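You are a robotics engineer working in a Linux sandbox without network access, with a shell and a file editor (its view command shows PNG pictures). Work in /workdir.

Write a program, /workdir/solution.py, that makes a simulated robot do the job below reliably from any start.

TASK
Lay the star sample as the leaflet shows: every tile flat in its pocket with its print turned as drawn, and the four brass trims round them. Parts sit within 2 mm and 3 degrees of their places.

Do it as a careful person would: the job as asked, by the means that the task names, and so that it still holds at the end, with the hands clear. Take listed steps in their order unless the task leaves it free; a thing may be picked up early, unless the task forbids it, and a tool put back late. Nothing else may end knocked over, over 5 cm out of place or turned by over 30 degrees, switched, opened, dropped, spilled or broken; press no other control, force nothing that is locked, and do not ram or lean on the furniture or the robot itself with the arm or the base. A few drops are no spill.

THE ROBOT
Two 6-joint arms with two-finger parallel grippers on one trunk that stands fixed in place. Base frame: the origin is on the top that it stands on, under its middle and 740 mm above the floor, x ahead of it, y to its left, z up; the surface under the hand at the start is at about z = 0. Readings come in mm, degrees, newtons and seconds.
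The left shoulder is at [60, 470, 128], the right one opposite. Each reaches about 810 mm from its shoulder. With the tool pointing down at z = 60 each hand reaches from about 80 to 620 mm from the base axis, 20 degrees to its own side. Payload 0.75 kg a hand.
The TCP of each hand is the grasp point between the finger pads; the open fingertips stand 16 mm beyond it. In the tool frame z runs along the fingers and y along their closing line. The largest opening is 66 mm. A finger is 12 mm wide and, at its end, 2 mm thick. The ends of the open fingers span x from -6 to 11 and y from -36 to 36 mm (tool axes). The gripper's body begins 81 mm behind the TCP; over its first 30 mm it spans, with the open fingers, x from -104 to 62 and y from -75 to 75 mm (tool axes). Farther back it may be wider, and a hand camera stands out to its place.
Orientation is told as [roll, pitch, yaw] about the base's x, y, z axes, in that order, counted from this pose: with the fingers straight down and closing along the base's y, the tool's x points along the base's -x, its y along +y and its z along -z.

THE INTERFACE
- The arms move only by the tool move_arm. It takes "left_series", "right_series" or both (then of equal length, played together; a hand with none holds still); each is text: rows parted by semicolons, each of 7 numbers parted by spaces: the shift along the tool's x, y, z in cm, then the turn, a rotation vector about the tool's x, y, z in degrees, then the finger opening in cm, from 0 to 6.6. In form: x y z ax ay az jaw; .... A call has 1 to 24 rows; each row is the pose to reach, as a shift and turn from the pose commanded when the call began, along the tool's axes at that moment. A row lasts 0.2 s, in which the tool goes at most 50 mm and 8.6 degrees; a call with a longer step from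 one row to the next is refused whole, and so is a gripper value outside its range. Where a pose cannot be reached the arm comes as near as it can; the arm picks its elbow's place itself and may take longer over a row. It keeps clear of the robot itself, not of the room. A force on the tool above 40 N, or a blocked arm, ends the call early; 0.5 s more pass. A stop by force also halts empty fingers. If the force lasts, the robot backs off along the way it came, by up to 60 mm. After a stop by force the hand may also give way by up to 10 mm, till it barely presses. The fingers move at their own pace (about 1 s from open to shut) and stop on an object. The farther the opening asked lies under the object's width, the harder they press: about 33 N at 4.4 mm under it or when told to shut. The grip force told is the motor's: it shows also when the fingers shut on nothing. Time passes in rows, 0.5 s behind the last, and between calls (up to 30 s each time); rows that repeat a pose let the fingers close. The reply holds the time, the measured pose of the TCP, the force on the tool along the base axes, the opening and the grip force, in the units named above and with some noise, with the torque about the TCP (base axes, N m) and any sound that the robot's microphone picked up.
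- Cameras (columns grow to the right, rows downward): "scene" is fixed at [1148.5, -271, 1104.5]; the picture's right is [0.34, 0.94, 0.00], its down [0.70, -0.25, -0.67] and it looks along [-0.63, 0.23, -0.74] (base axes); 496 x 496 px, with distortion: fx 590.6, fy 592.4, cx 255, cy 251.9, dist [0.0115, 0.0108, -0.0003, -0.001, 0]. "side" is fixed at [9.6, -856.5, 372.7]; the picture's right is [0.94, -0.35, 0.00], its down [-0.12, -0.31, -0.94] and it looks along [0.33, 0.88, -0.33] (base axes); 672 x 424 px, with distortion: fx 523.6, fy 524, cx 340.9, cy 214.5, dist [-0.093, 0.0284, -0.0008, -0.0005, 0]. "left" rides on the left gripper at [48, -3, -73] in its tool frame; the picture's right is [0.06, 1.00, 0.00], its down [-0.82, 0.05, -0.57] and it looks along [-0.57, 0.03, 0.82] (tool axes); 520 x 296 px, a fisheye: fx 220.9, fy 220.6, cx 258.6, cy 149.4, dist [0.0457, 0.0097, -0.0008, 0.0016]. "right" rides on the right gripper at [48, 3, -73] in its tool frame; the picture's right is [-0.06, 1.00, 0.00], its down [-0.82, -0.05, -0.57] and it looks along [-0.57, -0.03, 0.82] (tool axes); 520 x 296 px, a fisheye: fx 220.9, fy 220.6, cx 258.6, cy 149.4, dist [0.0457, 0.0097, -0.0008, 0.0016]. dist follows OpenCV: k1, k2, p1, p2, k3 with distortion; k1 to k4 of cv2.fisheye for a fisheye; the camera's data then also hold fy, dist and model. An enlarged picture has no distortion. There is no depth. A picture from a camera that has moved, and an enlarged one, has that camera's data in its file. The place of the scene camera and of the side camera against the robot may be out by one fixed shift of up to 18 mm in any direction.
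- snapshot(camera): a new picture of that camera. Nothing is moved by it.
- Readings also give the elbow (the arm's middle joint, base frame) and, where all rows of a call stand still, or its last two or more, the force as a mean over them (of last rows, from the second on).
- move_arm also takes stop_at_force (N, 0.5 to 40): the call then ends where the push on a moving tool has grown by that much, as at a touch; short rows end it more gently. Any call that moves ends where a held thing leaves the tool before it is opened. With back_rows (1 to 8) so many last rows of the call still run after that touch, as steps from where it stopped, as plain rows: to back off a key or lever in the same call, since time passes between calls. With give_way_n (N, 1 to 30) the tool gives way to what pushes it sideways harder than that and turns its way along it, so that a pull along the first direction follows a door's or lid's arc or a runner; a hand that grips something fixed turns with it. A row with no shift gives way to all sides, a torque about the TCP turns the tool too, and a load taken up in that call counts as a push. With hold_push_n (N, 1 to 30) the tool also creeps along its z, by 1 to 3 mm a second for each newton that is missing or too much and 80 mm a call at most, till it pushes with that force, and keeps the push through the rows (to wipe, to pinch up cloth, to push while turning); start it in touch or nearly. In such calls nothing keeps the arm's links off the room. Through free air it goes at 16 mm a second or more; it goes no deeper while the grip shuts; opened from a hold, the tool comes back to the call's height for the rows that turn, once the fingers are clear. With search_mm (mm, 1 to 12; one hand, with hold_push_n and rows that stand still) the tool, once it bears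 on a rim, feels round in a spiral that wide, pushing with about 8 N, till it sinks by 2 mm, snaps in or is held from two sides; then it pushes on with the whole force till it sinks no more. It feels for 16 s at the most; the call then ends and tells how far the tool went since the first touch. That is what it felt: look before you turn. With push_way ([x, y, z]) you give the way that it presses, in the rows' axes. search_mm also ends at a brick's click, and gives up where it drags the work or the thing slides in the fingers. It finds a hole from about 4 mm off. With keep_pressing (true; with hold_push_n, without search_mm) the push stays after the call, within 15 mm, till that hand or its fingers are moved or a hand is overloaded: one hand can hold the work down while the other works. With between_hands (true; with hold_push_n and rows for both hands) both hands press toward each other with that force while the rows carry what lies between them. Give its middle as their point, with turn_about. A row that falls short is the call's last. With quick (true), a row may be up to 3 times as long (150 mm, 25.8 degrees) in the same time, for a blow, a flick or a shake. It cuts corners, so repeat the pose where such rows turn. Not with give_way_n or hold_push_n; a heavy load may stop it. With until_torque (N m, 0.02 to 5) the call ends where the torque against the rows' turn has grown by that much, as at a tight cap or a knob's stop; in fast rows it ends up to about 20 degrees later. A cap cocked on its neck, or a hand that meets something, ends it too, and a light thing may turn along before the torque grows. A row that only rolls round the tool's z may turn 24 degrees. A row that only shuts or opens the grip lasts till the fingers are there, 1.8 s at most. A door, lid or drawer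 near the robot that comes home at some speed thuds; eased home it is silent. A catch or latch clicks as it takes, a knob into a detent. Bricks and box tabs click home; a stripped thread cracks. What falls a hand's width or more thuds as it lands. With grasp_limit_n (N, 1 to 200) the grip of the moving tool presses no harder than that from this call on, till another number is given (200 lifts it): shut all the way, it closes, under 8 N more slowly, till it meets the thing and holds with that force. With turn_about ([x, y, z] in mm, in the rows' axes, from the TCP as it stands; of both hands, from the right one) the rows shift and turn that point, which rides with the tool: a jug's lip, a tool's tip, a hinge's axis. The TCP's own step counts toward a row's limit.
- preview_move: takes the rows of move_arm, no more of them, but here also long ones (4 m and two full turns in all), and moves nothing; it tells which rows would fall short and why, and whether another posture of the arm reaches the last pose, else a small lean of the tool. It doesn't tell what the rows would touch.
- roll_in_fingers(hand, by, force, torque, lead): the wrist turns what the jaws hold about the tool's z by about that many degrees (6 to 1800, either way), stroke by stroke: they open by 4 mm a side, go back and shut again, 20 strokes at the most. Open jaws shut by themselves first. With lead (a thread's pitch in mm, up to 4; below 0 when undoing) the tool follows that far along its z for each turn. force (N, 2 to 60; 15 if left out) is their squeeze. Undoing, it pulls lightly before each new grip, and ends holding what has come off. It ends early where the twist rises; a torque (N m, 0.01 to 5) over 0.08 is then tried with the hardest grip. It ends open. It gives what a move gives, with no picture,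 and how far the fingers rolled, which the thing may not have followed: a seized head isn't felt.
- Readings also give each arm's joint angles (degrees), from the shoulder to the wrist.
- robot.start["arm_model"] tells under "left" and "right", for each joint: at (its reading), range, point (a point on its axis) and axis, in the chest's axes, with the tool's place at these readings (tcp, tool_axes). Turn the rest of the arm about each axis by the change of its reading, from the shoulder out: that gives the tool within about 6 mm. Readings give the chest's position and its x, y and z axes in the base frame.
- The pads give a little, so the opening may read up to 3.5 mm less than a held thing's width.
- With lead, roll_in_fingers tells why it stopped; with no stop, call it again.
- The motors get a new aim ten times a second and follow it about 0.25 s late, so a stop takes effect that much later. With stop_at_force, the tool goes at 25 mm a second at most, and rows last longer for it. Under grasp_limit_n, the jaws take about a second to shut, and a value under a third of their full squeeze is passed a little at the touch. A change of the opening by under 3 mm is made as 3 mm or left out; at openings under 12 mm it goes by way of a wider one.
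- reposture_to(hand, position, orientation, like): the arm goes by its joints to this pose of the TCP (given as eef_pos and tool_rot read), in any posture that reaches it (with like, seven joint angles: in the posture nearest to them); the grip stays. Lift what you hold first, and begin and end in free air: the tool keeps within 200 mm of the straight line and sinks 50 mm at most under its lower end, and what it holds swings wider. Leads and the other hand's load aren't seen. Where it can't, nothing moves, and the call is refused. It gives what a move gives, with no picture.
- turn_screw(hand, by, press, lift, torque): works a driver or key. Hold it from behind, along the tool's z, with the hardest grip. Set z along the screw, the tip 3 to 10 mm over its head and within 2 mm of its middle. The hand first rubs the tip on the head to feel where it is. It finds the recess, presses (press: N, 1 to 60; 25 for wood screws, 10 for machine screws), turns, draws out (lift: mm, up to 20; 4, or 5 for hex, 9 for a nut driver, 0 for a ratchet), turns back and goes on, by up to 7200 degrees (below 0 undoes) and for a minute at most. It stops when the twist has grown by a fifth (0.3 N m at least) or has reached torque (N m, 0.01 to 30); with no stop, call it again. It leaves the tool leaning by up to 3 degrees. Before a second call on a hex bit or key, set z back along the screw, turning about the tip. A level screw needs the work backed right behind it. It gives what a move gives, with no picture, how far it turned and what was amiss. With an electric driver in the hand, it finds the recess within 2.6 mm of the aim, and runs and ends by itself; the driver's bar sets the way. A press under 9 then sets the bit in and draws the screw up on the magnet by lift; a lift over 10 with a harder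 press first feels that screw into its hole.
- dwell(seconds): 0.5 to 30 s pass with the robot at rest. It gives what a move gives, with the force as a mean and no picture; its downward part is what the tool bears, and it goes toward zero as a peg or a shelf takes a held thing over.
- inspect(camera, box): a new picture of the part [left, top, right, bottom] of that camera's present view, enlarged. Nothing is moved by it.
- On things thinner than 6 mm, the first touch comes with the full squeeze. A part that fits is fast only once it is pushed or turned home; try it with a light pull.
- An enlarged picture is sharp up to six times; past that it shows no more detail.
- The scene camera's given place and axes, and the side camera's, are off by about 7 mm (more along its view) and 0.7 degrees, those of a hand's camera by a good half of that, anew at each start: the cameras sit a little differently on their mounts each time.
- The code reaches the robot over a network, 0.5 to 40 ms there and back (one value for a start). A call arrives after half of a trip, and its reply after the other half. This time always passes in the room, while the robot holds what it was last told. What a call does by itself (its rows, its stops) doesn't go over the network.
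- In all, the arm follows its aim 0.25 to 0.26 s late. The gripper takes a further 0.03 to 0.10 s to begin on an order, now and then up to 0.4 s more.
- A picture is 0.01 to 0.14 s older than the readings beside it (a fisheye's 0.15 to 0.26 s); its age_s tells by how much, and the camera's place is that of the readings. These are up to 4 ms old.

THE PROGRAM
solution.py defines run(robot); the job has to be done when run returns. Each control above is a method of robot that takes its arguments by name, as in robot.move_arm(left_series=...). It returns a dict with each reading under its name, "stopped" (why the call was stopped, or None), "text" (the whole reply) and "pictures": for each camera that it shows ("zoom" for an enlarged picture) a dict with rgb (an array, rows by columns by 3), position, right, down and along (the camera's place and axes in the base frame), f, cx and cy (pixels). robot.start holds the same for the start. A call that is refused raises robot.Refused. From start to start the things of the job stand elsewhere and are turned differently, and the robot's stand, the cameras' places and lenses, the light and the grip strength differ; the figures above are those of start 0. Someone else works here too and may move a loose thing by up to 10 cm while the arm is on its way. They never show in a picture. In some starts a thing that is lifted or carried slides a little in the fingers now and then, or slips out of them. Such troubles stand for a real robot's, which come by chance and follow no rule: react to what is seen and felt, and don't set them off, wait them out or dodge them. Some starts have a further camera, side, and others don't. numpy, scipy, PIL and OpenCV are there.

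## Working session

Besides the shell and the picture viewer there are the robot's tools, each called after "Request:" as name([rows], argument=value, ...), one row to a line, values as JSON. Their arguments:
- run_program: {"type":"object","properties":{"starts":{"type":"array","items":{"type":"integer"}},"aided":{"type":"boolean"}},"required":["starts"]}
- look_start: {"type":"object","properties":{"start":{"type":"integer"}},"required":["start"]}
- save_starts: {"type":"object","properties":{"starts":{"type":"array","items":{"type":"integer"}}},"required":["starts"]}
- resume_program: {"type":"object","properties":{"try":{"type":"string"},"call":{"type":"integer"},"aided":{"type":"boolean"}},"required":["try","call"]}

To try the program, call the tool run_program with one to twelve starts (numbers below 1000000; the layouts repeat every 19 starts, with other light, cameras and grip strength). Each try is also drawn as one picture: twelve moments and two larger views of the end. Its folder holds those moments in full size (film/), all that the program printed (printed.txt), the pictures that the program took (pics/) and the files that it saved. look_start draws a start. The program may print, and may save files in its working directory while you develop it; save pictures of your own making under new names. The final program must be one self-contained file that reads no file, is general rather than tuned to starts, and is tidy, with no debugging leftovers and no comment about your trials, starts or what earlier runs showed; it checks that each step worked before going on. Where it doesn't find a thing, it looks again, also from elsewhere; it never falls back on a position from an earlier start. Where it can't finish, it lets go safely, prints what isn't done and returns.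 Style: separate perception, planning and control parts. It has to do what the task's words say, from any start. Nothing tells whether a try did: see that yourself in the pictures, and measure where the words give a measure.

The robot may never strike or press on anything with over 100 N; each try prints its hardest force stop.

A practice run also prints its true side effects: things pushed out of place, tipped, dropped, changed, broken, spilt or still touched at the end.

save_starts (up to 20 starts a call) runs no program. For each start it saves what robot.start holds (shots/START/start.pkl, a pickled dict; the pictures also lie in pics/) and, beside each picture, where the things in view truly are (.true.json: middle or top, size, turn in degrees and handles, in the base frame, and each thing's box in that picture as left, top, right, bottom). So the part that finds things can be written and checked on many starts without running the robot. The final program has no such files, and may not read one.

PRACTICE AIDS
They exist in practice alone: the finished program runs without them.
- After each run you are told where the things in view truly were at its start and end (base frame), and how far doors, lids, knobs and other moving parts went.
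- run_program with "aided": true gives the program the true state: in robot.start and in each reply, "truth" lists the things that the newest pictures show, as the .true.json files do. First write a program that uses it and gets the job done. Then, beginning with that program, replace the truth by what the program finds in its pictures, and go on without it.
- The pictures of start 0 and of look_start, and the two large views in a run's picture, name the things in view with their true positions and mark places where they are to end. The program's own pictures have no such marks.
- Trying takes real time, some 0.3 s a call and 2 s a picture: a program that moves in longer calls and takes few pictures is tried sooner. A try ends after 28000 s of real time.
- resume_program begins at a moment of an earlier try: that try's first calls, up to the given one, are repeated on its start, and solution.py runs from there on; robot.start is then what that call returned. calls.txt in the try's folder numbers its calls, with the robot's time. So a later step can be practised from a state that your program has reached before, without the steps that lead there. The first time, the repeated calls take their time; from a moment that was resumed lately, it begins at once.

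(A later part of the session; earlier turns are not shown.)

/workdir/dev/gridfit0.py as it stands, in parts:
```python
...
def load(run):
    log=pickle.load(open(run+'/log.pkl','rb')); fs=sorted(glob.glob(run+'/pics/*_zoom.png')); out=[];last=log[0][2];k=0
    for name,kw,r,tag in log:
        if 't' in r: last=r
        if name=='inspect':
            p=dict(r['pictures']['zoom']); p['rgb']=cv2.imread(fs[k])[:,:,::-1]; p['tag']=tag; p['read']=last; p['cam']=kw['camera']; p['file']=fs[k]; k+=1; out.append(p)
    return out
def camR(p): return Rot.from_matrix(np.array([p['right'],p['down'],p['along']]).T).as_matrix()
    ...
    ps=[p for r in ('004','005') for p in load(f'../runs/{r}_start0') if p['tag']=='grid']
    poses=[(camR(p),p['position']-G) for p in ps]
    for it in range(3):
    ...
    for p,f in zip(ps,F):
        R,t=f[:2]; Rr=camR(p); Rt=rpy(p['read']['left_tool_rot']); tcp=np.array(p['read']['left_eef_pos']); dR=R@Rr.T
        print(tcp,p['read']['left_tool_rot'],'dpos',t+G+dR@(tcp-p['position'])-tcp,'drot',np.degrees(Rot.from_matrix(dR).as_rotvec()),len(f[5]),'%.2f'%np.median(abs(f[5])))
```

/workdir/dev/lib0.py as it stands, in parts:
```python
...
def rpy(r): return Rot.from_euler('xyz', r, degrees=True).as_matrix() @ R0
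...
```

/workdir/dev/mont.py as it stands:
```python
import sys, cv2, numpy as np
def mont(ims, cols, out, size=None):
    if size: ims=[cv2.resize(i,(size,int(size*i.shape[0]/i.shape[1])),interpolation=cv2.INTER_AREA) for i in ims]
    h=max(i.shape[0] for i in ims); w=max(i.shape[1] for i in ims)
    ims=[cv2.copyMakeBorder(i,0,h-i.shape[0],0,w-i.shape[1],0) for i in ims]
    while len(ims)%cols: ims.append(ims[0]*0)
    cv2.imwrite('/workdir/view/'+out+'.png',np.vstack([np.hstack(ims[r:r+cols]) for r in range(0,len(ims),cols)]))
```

View /workdir/start0/pics/000_scene.png

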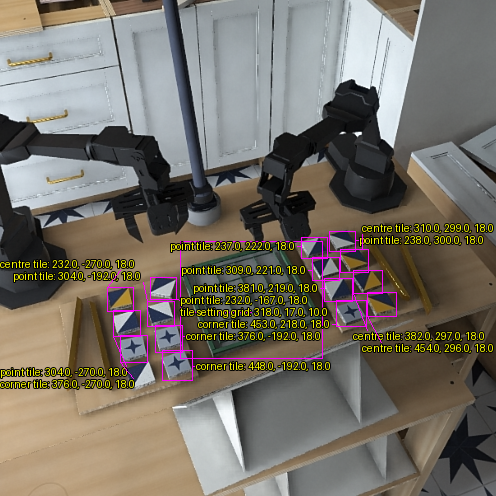

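```bash
cd /workdir/dev && cat > m1.py <<'E'
from gridfit0 import *
from mont import mont
ps=load('../runs/009_start4')
for p in ps: print(p['tag'],p['cam'],p['f'],p['cx'],p['cy'],p['rgb'].shape, p.get('age_s'))
mont([p['rgb'][:,:,::-1] for p in ps if p['cam']=='left'],4,'m1',390)
E
python m1.py; cat ../shots/4/pics/000_scene.true.json | head -c 1500
```

```text
over right 286.1 256.4 263.2 (520, 520, 3) 0.192
over2 right 415.6 255.9 363.0 (520, 520, 3) 0.189
over left 286.1 256.4 263.2 (520, 520, 3) 0.179
over2 left 415.6 255.9 363.0 (520, 520, 3) 0.165
gridhi right 286.1 256.4 263.2 (520, 520, 3) 0.175
grid right 286.1 256.4 263.2 (520, 520, 3) 0.166
tips right 521.1 255.6 332.7 (520, 520, 3) 0.176
tips right 521.1 255.6 332.7 (520, 520, 3) 0.166
grid right 286.1 256.4 263.2 (520, 520, 3) 0.182
grid right 286.1 256.4 263.2 (520, 520, 3) 0.175
grid right 286.1 256.4 263.2 (520, 520, 3) 0.178
tile right 286.1 256.4 263.2 (520, 520, 3) 0.194
trim right 181.3 256.6 262.4 (520, 520, 3) 0.188
trim right 181.3 256.6 262.4 (520, 520, 3) 0.163
gridhi left 286.1 256.4 263.2 (520, 520, 3) 0.167
grid left 286.1 256.4 263.2 (520, 520, 3) 0.191
tips left 521.1 255.6 332.7 (520, 520, 3) 0.178
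tips left 521.1 255.6 332.7 (520, 520, 3) 0.191
grid left 286.1 256.4 263.2 (520, 520, 3) 0.184
grid left 286.1 256.4 263.2 (520, 520, 3) 0.167
grid left 286.1 256.4 263.2 (520, 520, 3) 0.17
tile left 286.1 256.4 263.2 (520, 520, 3) 0.163
trim left 181.3 256.6 262.4 (520, 520, 3) 0.179
trim left 181.3 256.6 262.4 (520, 520, 3) 0.178
{"time_s": 0.0, "things": [{"name": "tile setting grid", "centre": [335.0, -40.0, 10.0], "size": [260.0, 260.0, 20.0], "yaw": -90.0, "tilt": 0, "foot_top_z": [0.0, 20.0], "box": [181, 180, 376, 311]}, {"name": "point tile", "centre": [230.0, 146.0, 18.0], "size": [50.0, 50.0, 12.0], "yaw": 51.0, "tilt": 0, "foot_top_z": [12.0, 24.0], "box": [284, 165, 311, 184]}, {"name": "point tile", "centre": [304.0, 162.0, 18.0], "size": [50.0, 50.0, 12.0], "yaw": 1.0, "tilt": 0, "foot_top_z": [12.0, 24.0], "box": [312, 173, 345, 196]}, {"name": "point tile", "centre": [376.0, 162.0, 18.0], "size": [50.0, 50.0, 12.0], "yaw": 177.0, "tilt": 0, "foot_top_z": [12.0, 24.0], "box": [339, 185, 374, 209]}, {"name": "corner tile", "centre": [448.0, 162.0, 18.0], "size": [50.0, 50.0, 12.0], "yaw": 2.0, "tilt": 0, "foot_top_z": [12.0, 24.0], "box": [370, 199, 405, 224]}, {"name": "point tile", "centre": [232.0, 240.0, 18.0], "size": [50.0, 50.0, 12.0], "yaw": -90.0, "tilt": 0, "foot_top_z": [12.0, 24.0], "box": [307, 148, 339, 169]}, {"name": "centre tile", "centre": [304.0, 240.0, 18.0], "size": [50.0, 50.0, 12.0], "yaw": 93.0, "tilt": 0, "foot_top_z": [12.0, 24.0], "box": [334, 160, 365, 180]}, {"name": "centre tile", "centre": [376.0, 240.0, 18.0], "size": [50.0, 50.0, 12.0], "yaw": -176.0, "tilt": 0, "foot_top_z": [12.0, 24.0], "box": [361, 171, 394, 193]}, {"name": "centre tile", "centre": [448.0, 240.0, 18.0], "size": [50.0, 50.0, 12.0], "yaw": 88.0, "tilt":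 0, "foot_top_z": [12.0, 24.0], "bo
```

View /workdir/view/m1.png

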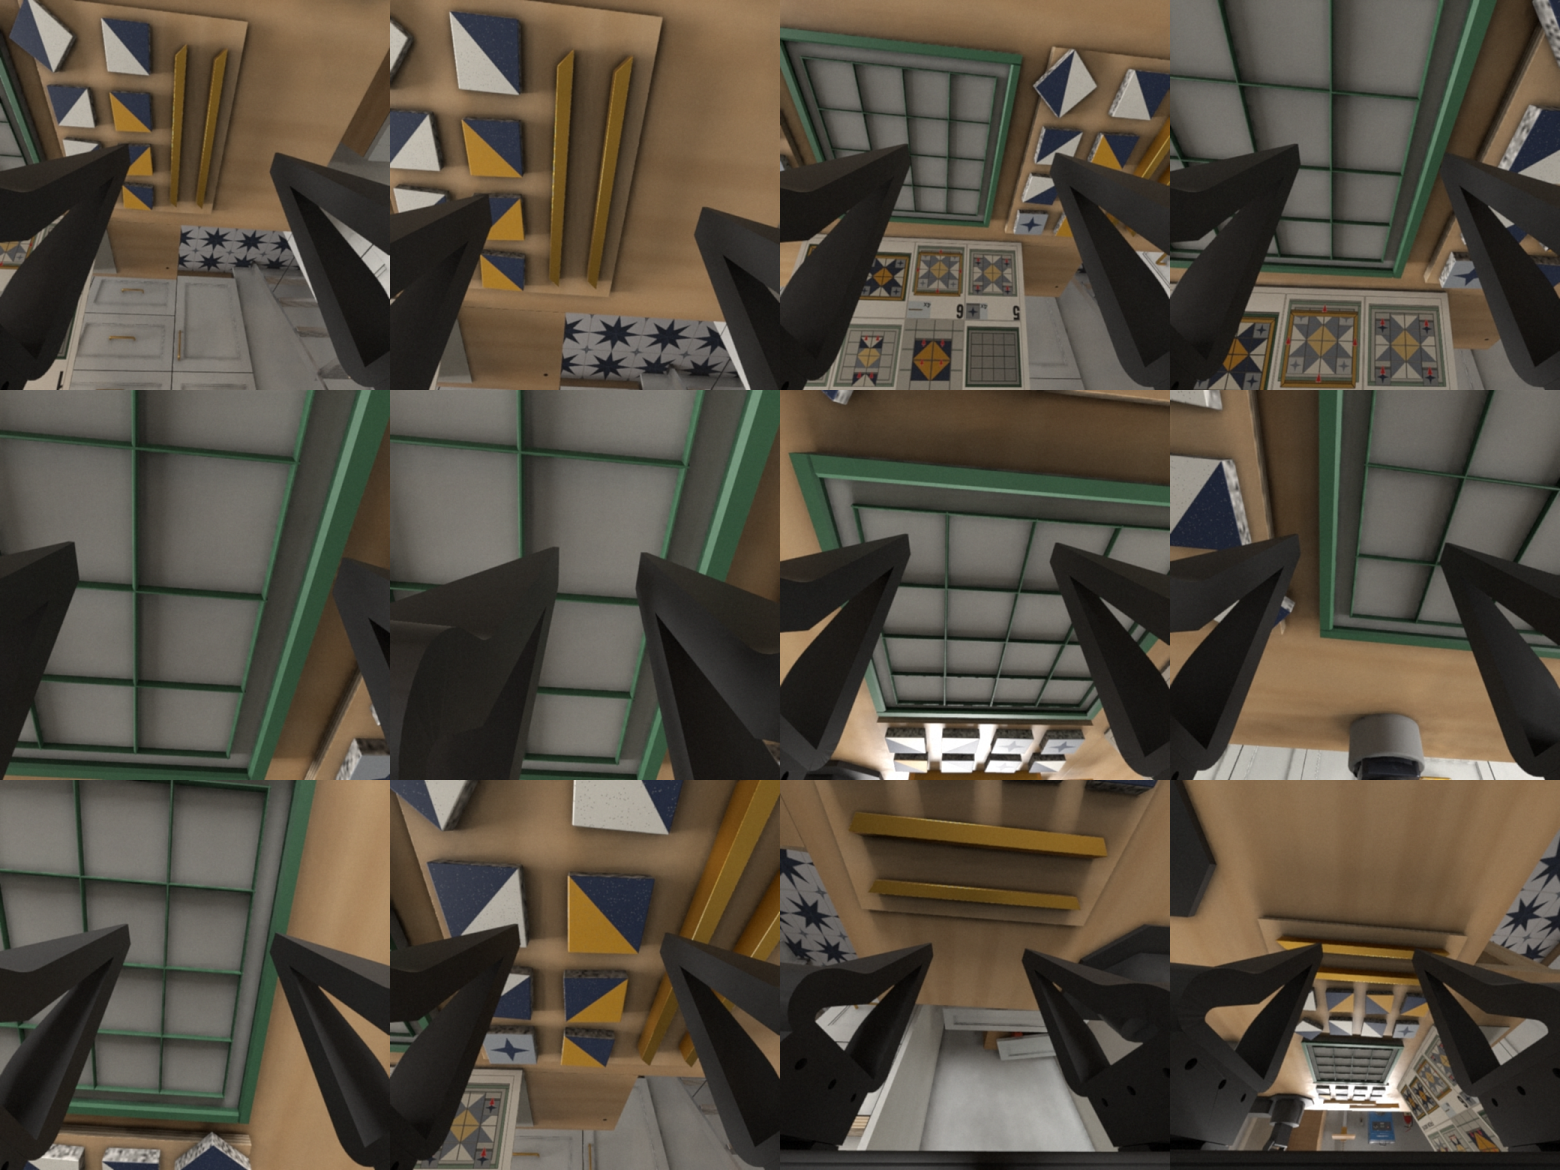

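```bash
cd /workdir/dev && cat > m2.py <<'E'
from gridfit0 import *
from mont import mont
ps=[p for p in load('../runs/009_start4') if p['cam']=='left']
def g(p):
    im=(255*(p['rgb'][:,:,::-1]/255.)**0.55).astype(np.uint8); im=cv2.resize(im,None,fx=1.5,fy=1.5,interpolation=cv2.INTER_CUBIC)
    for k in range(0,520,50):
        cv2.putText(im,str(k),(int(k*1.5),10),0,0.35,(0,255,255)); cv2.putText(im,str(k),(0,int(k*1.5)),0,0.35,(0,255,255))
        for j in range(0,520,50): cv2.circle(im,(int(k*1.5),int(j*1.5)),1,(0,255,255),-1)
    return im
t=[p for p in ps if p['tag']=='tips']; o=[p for p in ps if p['tag']=='trim']
mont([g(t[0]),g(t[1]),g(ps[3]),g(o[0])],2,'m2')
for p in t+[ps[3],o[0]]:
    r=p['read']; Rt=rpy(r['left_tool_rot']); print(r['left_grip_width'],Rt.T@(np.array(p['position'])-r['left_eef_pos']), (Rt.T@camR(p)).T)
E
python m2.py
```

```text
66.0 [ 47.66  -2.82 -74.1 ] [[ 0.06  1.    0.  ]
 [-0.82  0.05 -0.58]
 [-0.57  0.03  0.82]]
20.2 [ 47.55  -2.92 -74.2 ] [[ 0.06  1.    0.  ]
 [-0.82  0.05 -0.58]
 [-0.57  0.03  0.82]]
66.0 [ 47.66  -2.82 -74.1 ] [[ 0.06  1.    0.  ]
 [-0.82  0.05 -0.58]
 [-0.57  0.03  0.82]]
66.0 [ 48.04  -2.8  -74.37] [[ 0.06  1.    0.  ]
 [-0.82  0.05 -0.57]
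 [-0.57  0.03  0.82]]
```

View /workdir/view/m2.png

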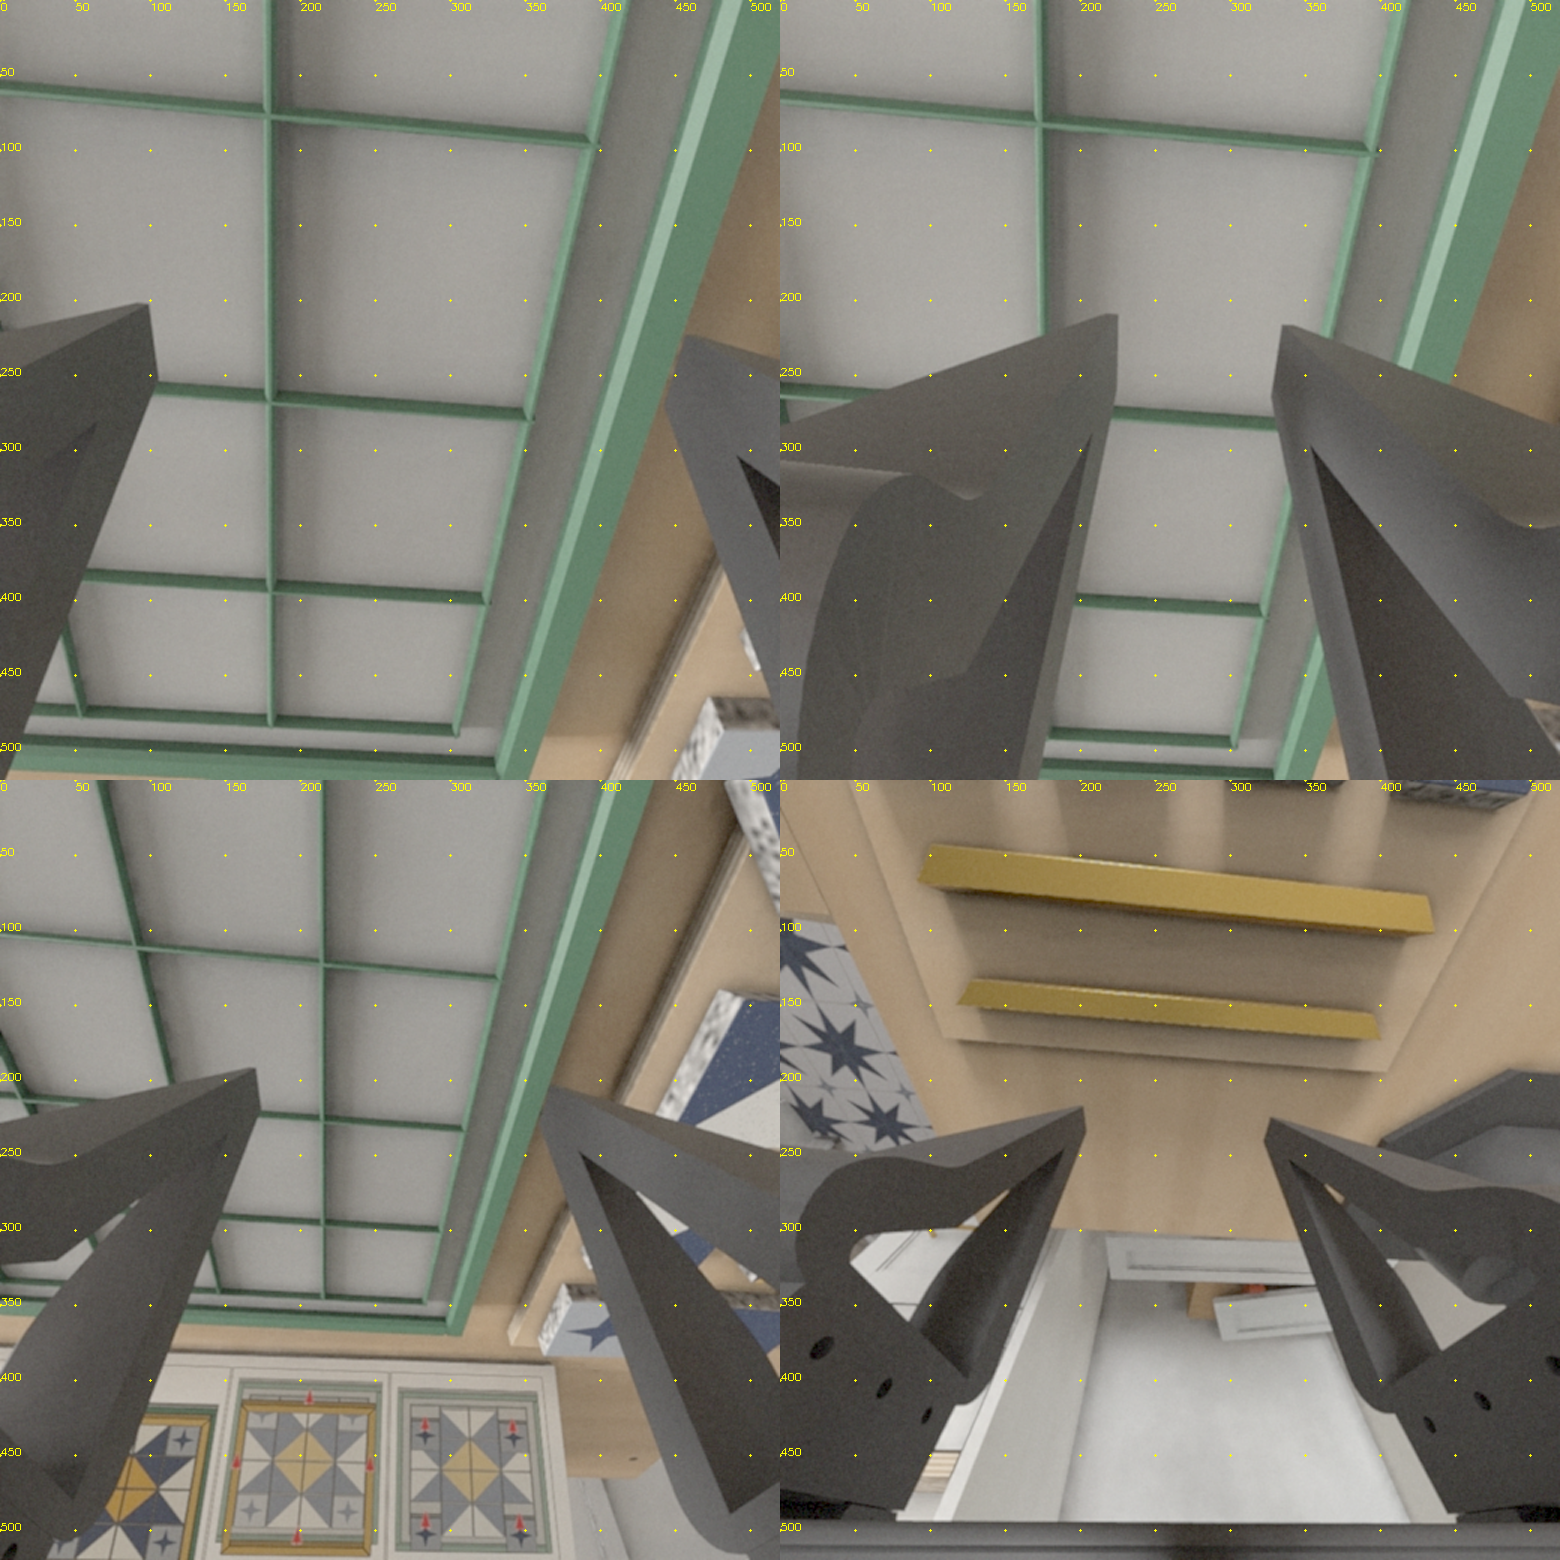

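```bash
mkdir -p /workdir/src && cd /workdir/src && cat > a_common.py <<'E'
"""Lay the star sample: sixteen tiles into the setting grid, then the four brass trims round them.

The arms are soft and their readings are degrees off, so every grasp and every setting-down is steered
by the hand's own camera: edge models of the grid, the parts and the fingers are fitted to each picture.
Lengths are in mm, angles in degrees; a pose is a 4 x 4 matrix, a twist a shift and a rotation vector.
"""
import itertools

import cv2
import numpy as np
from scipy.spatial.transform import Rotation

# ======================================================================================================
# Geometry
# ======================================================================================================

TOOL_DOWN = np.diag([-1.0, 1.0, -1.0])


def pose(position=(0, 0, 0), turn=(0, 0, 0)):
    """The pose with this position and this rotation vector."""
    result = np.eye(4)
    result[:3, :3] = cv2.Rodrigues(np.radians(np.asarray(turn, float)))[0]
    result[:3, 3] = position
    return result


def frame(position, axes):
    """The pose with this position whose axes are the given columns."""
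    result = np.eye(4)
    result[:3, :3] = Rotation.from_matrix(axes).as_matrix()
    result[:3, 3] = position
    return result


def tool_pose(position, yaw=0.0, lean=0.0):
    """A tool that points down, turned by yaw and leaning about its closing line."""
    return pose(position, (0, 0, yaw)) @ frame((0, 0, 0), TOOL_DOWN) @ pose(turn=(0, lean, 0))


def inverse(a):
    return np.linalg.inv(a)


def carry(a, points):
    return np.asarray(points, float) @ a[:3, :3].T + a[:3, 3]


def twist_between(a, b):
    """The twist, in the outer axes and about a's origin, that takes a to b."""
    turn = Rotation.from_matrix(b[:3, :3] @ a[:3, :3].T).as_rotvec()
    return np.r_[b[:3, 3] - a[:3, 3], np.degrees(turn)]


def twisted(a, twist):
    result = pose(turn=twist[3:]) @ a
    result[:3, 3] = a[:3, 3] + twist[:3]
    return result


def yaw_of(a):
    return np.degrees(np.arctan2(a[1, 0], a[0, 0]))


def tilt_of(a):
    return np.degrees(np.arccos(np.clip(abs(a[2, 2]), 0, 1)))


def wrapped(angle, period=360.0):
    return (angle + period / 2) % period - period / 2


def unit(vectors):
    vectors = np.asarray(vectors, float)
    return vectors / (np.linalg.norm(vectors, axis=-1, keepdims=True) + 1e-12)


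E
cd /workdir/dev && cat > fing.py <<'E'
from gridfit0 import *
# triangulate finger lines from hand-picked points of start 4, left
ps=[p for p in load('../runs/009_start4') if p['cam']=='left']
t=[p for p in ps if p['tag']=='tips']; o=[p for p in ps if p['tag']=='trim'][0]; w=ps[3]
def ray(p,u):
    r=p['read']; Rt=rpy(r['left_tool_rot']); return Rt.T@camR(p)@np.array([(u[0]-p['cx'])/p['f'],(u[1]-p['cy'])/p['f'],1])
def stereo(a,b,base):
    # camera at origin; a hits y-, b hits y+ : s*a + (0,base,0) = t*b
    s,_t=np.linalg.lstsq(np.array([a,-b]).T,-np.array([0,base,0.]),rcond=None)[0]; return s*a,_t*b
print('near inner',stereo(ray(t[0],(99.5,203.5)),ray(t[0],(454,224)),66))
print('far inner',stereo(ray(t[0],(105,251)),ray(t[0],(443,268)),66))
print('near inner',stereo(ray(t[1],(225,210)),ray(t[1],(334,217)),20.2))
print('far inner',stereo(ray(t[1],(224.5,258)),ray(t[1],(328,265)),20.2))
print('near outer',stereo(ray(t[0],(91,202)),ray(t[1],(217,209)),22.9))
def onplane(p,u,y): r=ray(p,u); return r*y/r[1]
yl=stereo(ray(t[0],(99.5,203.5)),ray(t[0],(454,224)),66)[0][1]
for u in [(172,219),(145,300),(70,495),(55,515)]: print(u,onplane(w,u,yl))
for u in [(204,232),(137,400),(115,418),(80,490),(120,257),(50,252)]: print(u,onplane(o,u,yl))
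for p in t+[w,o]: print(p['right'],p['position'])
E
python fing.py
```

```text
near inner (array([-37.26, -26.59,  91.81]), array([-37.27,  39.41,  91.8 ]))
far inner (array([-46.53, -26.41,  91.14]), array([-46.28,  39.59,  91.27]))
near inner (array([-36.94,  -3.59,  91.39]), array([-37.07,  16.61,  91.34]))
far inner (array([-46.5 ,  -3.42,  90.89]), array([-46.74,  16.78,  90.77]))
near outer (array([-36.85, -27.95,  91.28]), array([-36.8 ,  -5.05,  91.3 ]))
(172, 219) [-46.04 -26.59  89.62]
(145, 300) [-53.52 -26.59  56.64]
(70, 495) [-58.78 -26.59  16.19]
(55, 515) [-56.75 -26.59  13.21]
(204, 232) [-45.8  -26.59  92.37]
(137, 400) [-55.89 -26.59  17.35]
(115, 418) [-49.99 -26.59  12.32]
(80, 490) [-50.32 -26.59   2.96]
(120, 257) [-21.97 -26.59  30.9 ]
(50, 252) [-14.3  -26.59  20.48]
[-0.06  1.   -0.01] [252.1  35.  155.9]
[-0.06  1.   -0.01] [251.7  35.7 152.3]
[-0.06  1.   -0.01] [252.1  35.  155.9]
[-1.   -0.05  0.01] [341.3 331.3 202.1]
```

```bash
cd /workdir/dev && python - <<'E'
from gridfit0 import *
from mont import mont
ps=load('../runs/009_start4'); p=ps[6]; print([float(v) for v in p['right']],[float(v) for v in p['along']],[float(v) for v in p['position']],type(p['right']))
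import glob
ims=[]
for run in sorted(glob.glob('../runs/009_*')):
    for p in load(run):
        if p['tag']=='tips' and p['read'][p['cam']+'_grip_width']>60:
            ims.append((255*(p['rgb'][:,:,::-1]/255.)**0.7).astype(np.uint8))
mont(ims,4,'m3',330)
E
```

```text
[0.0594, 0.9982, 0.0062] [0.5803, -0.0295, -0.8139] [251.5, -35.6, 152.7] <class 'numpy.ndarray'>
```

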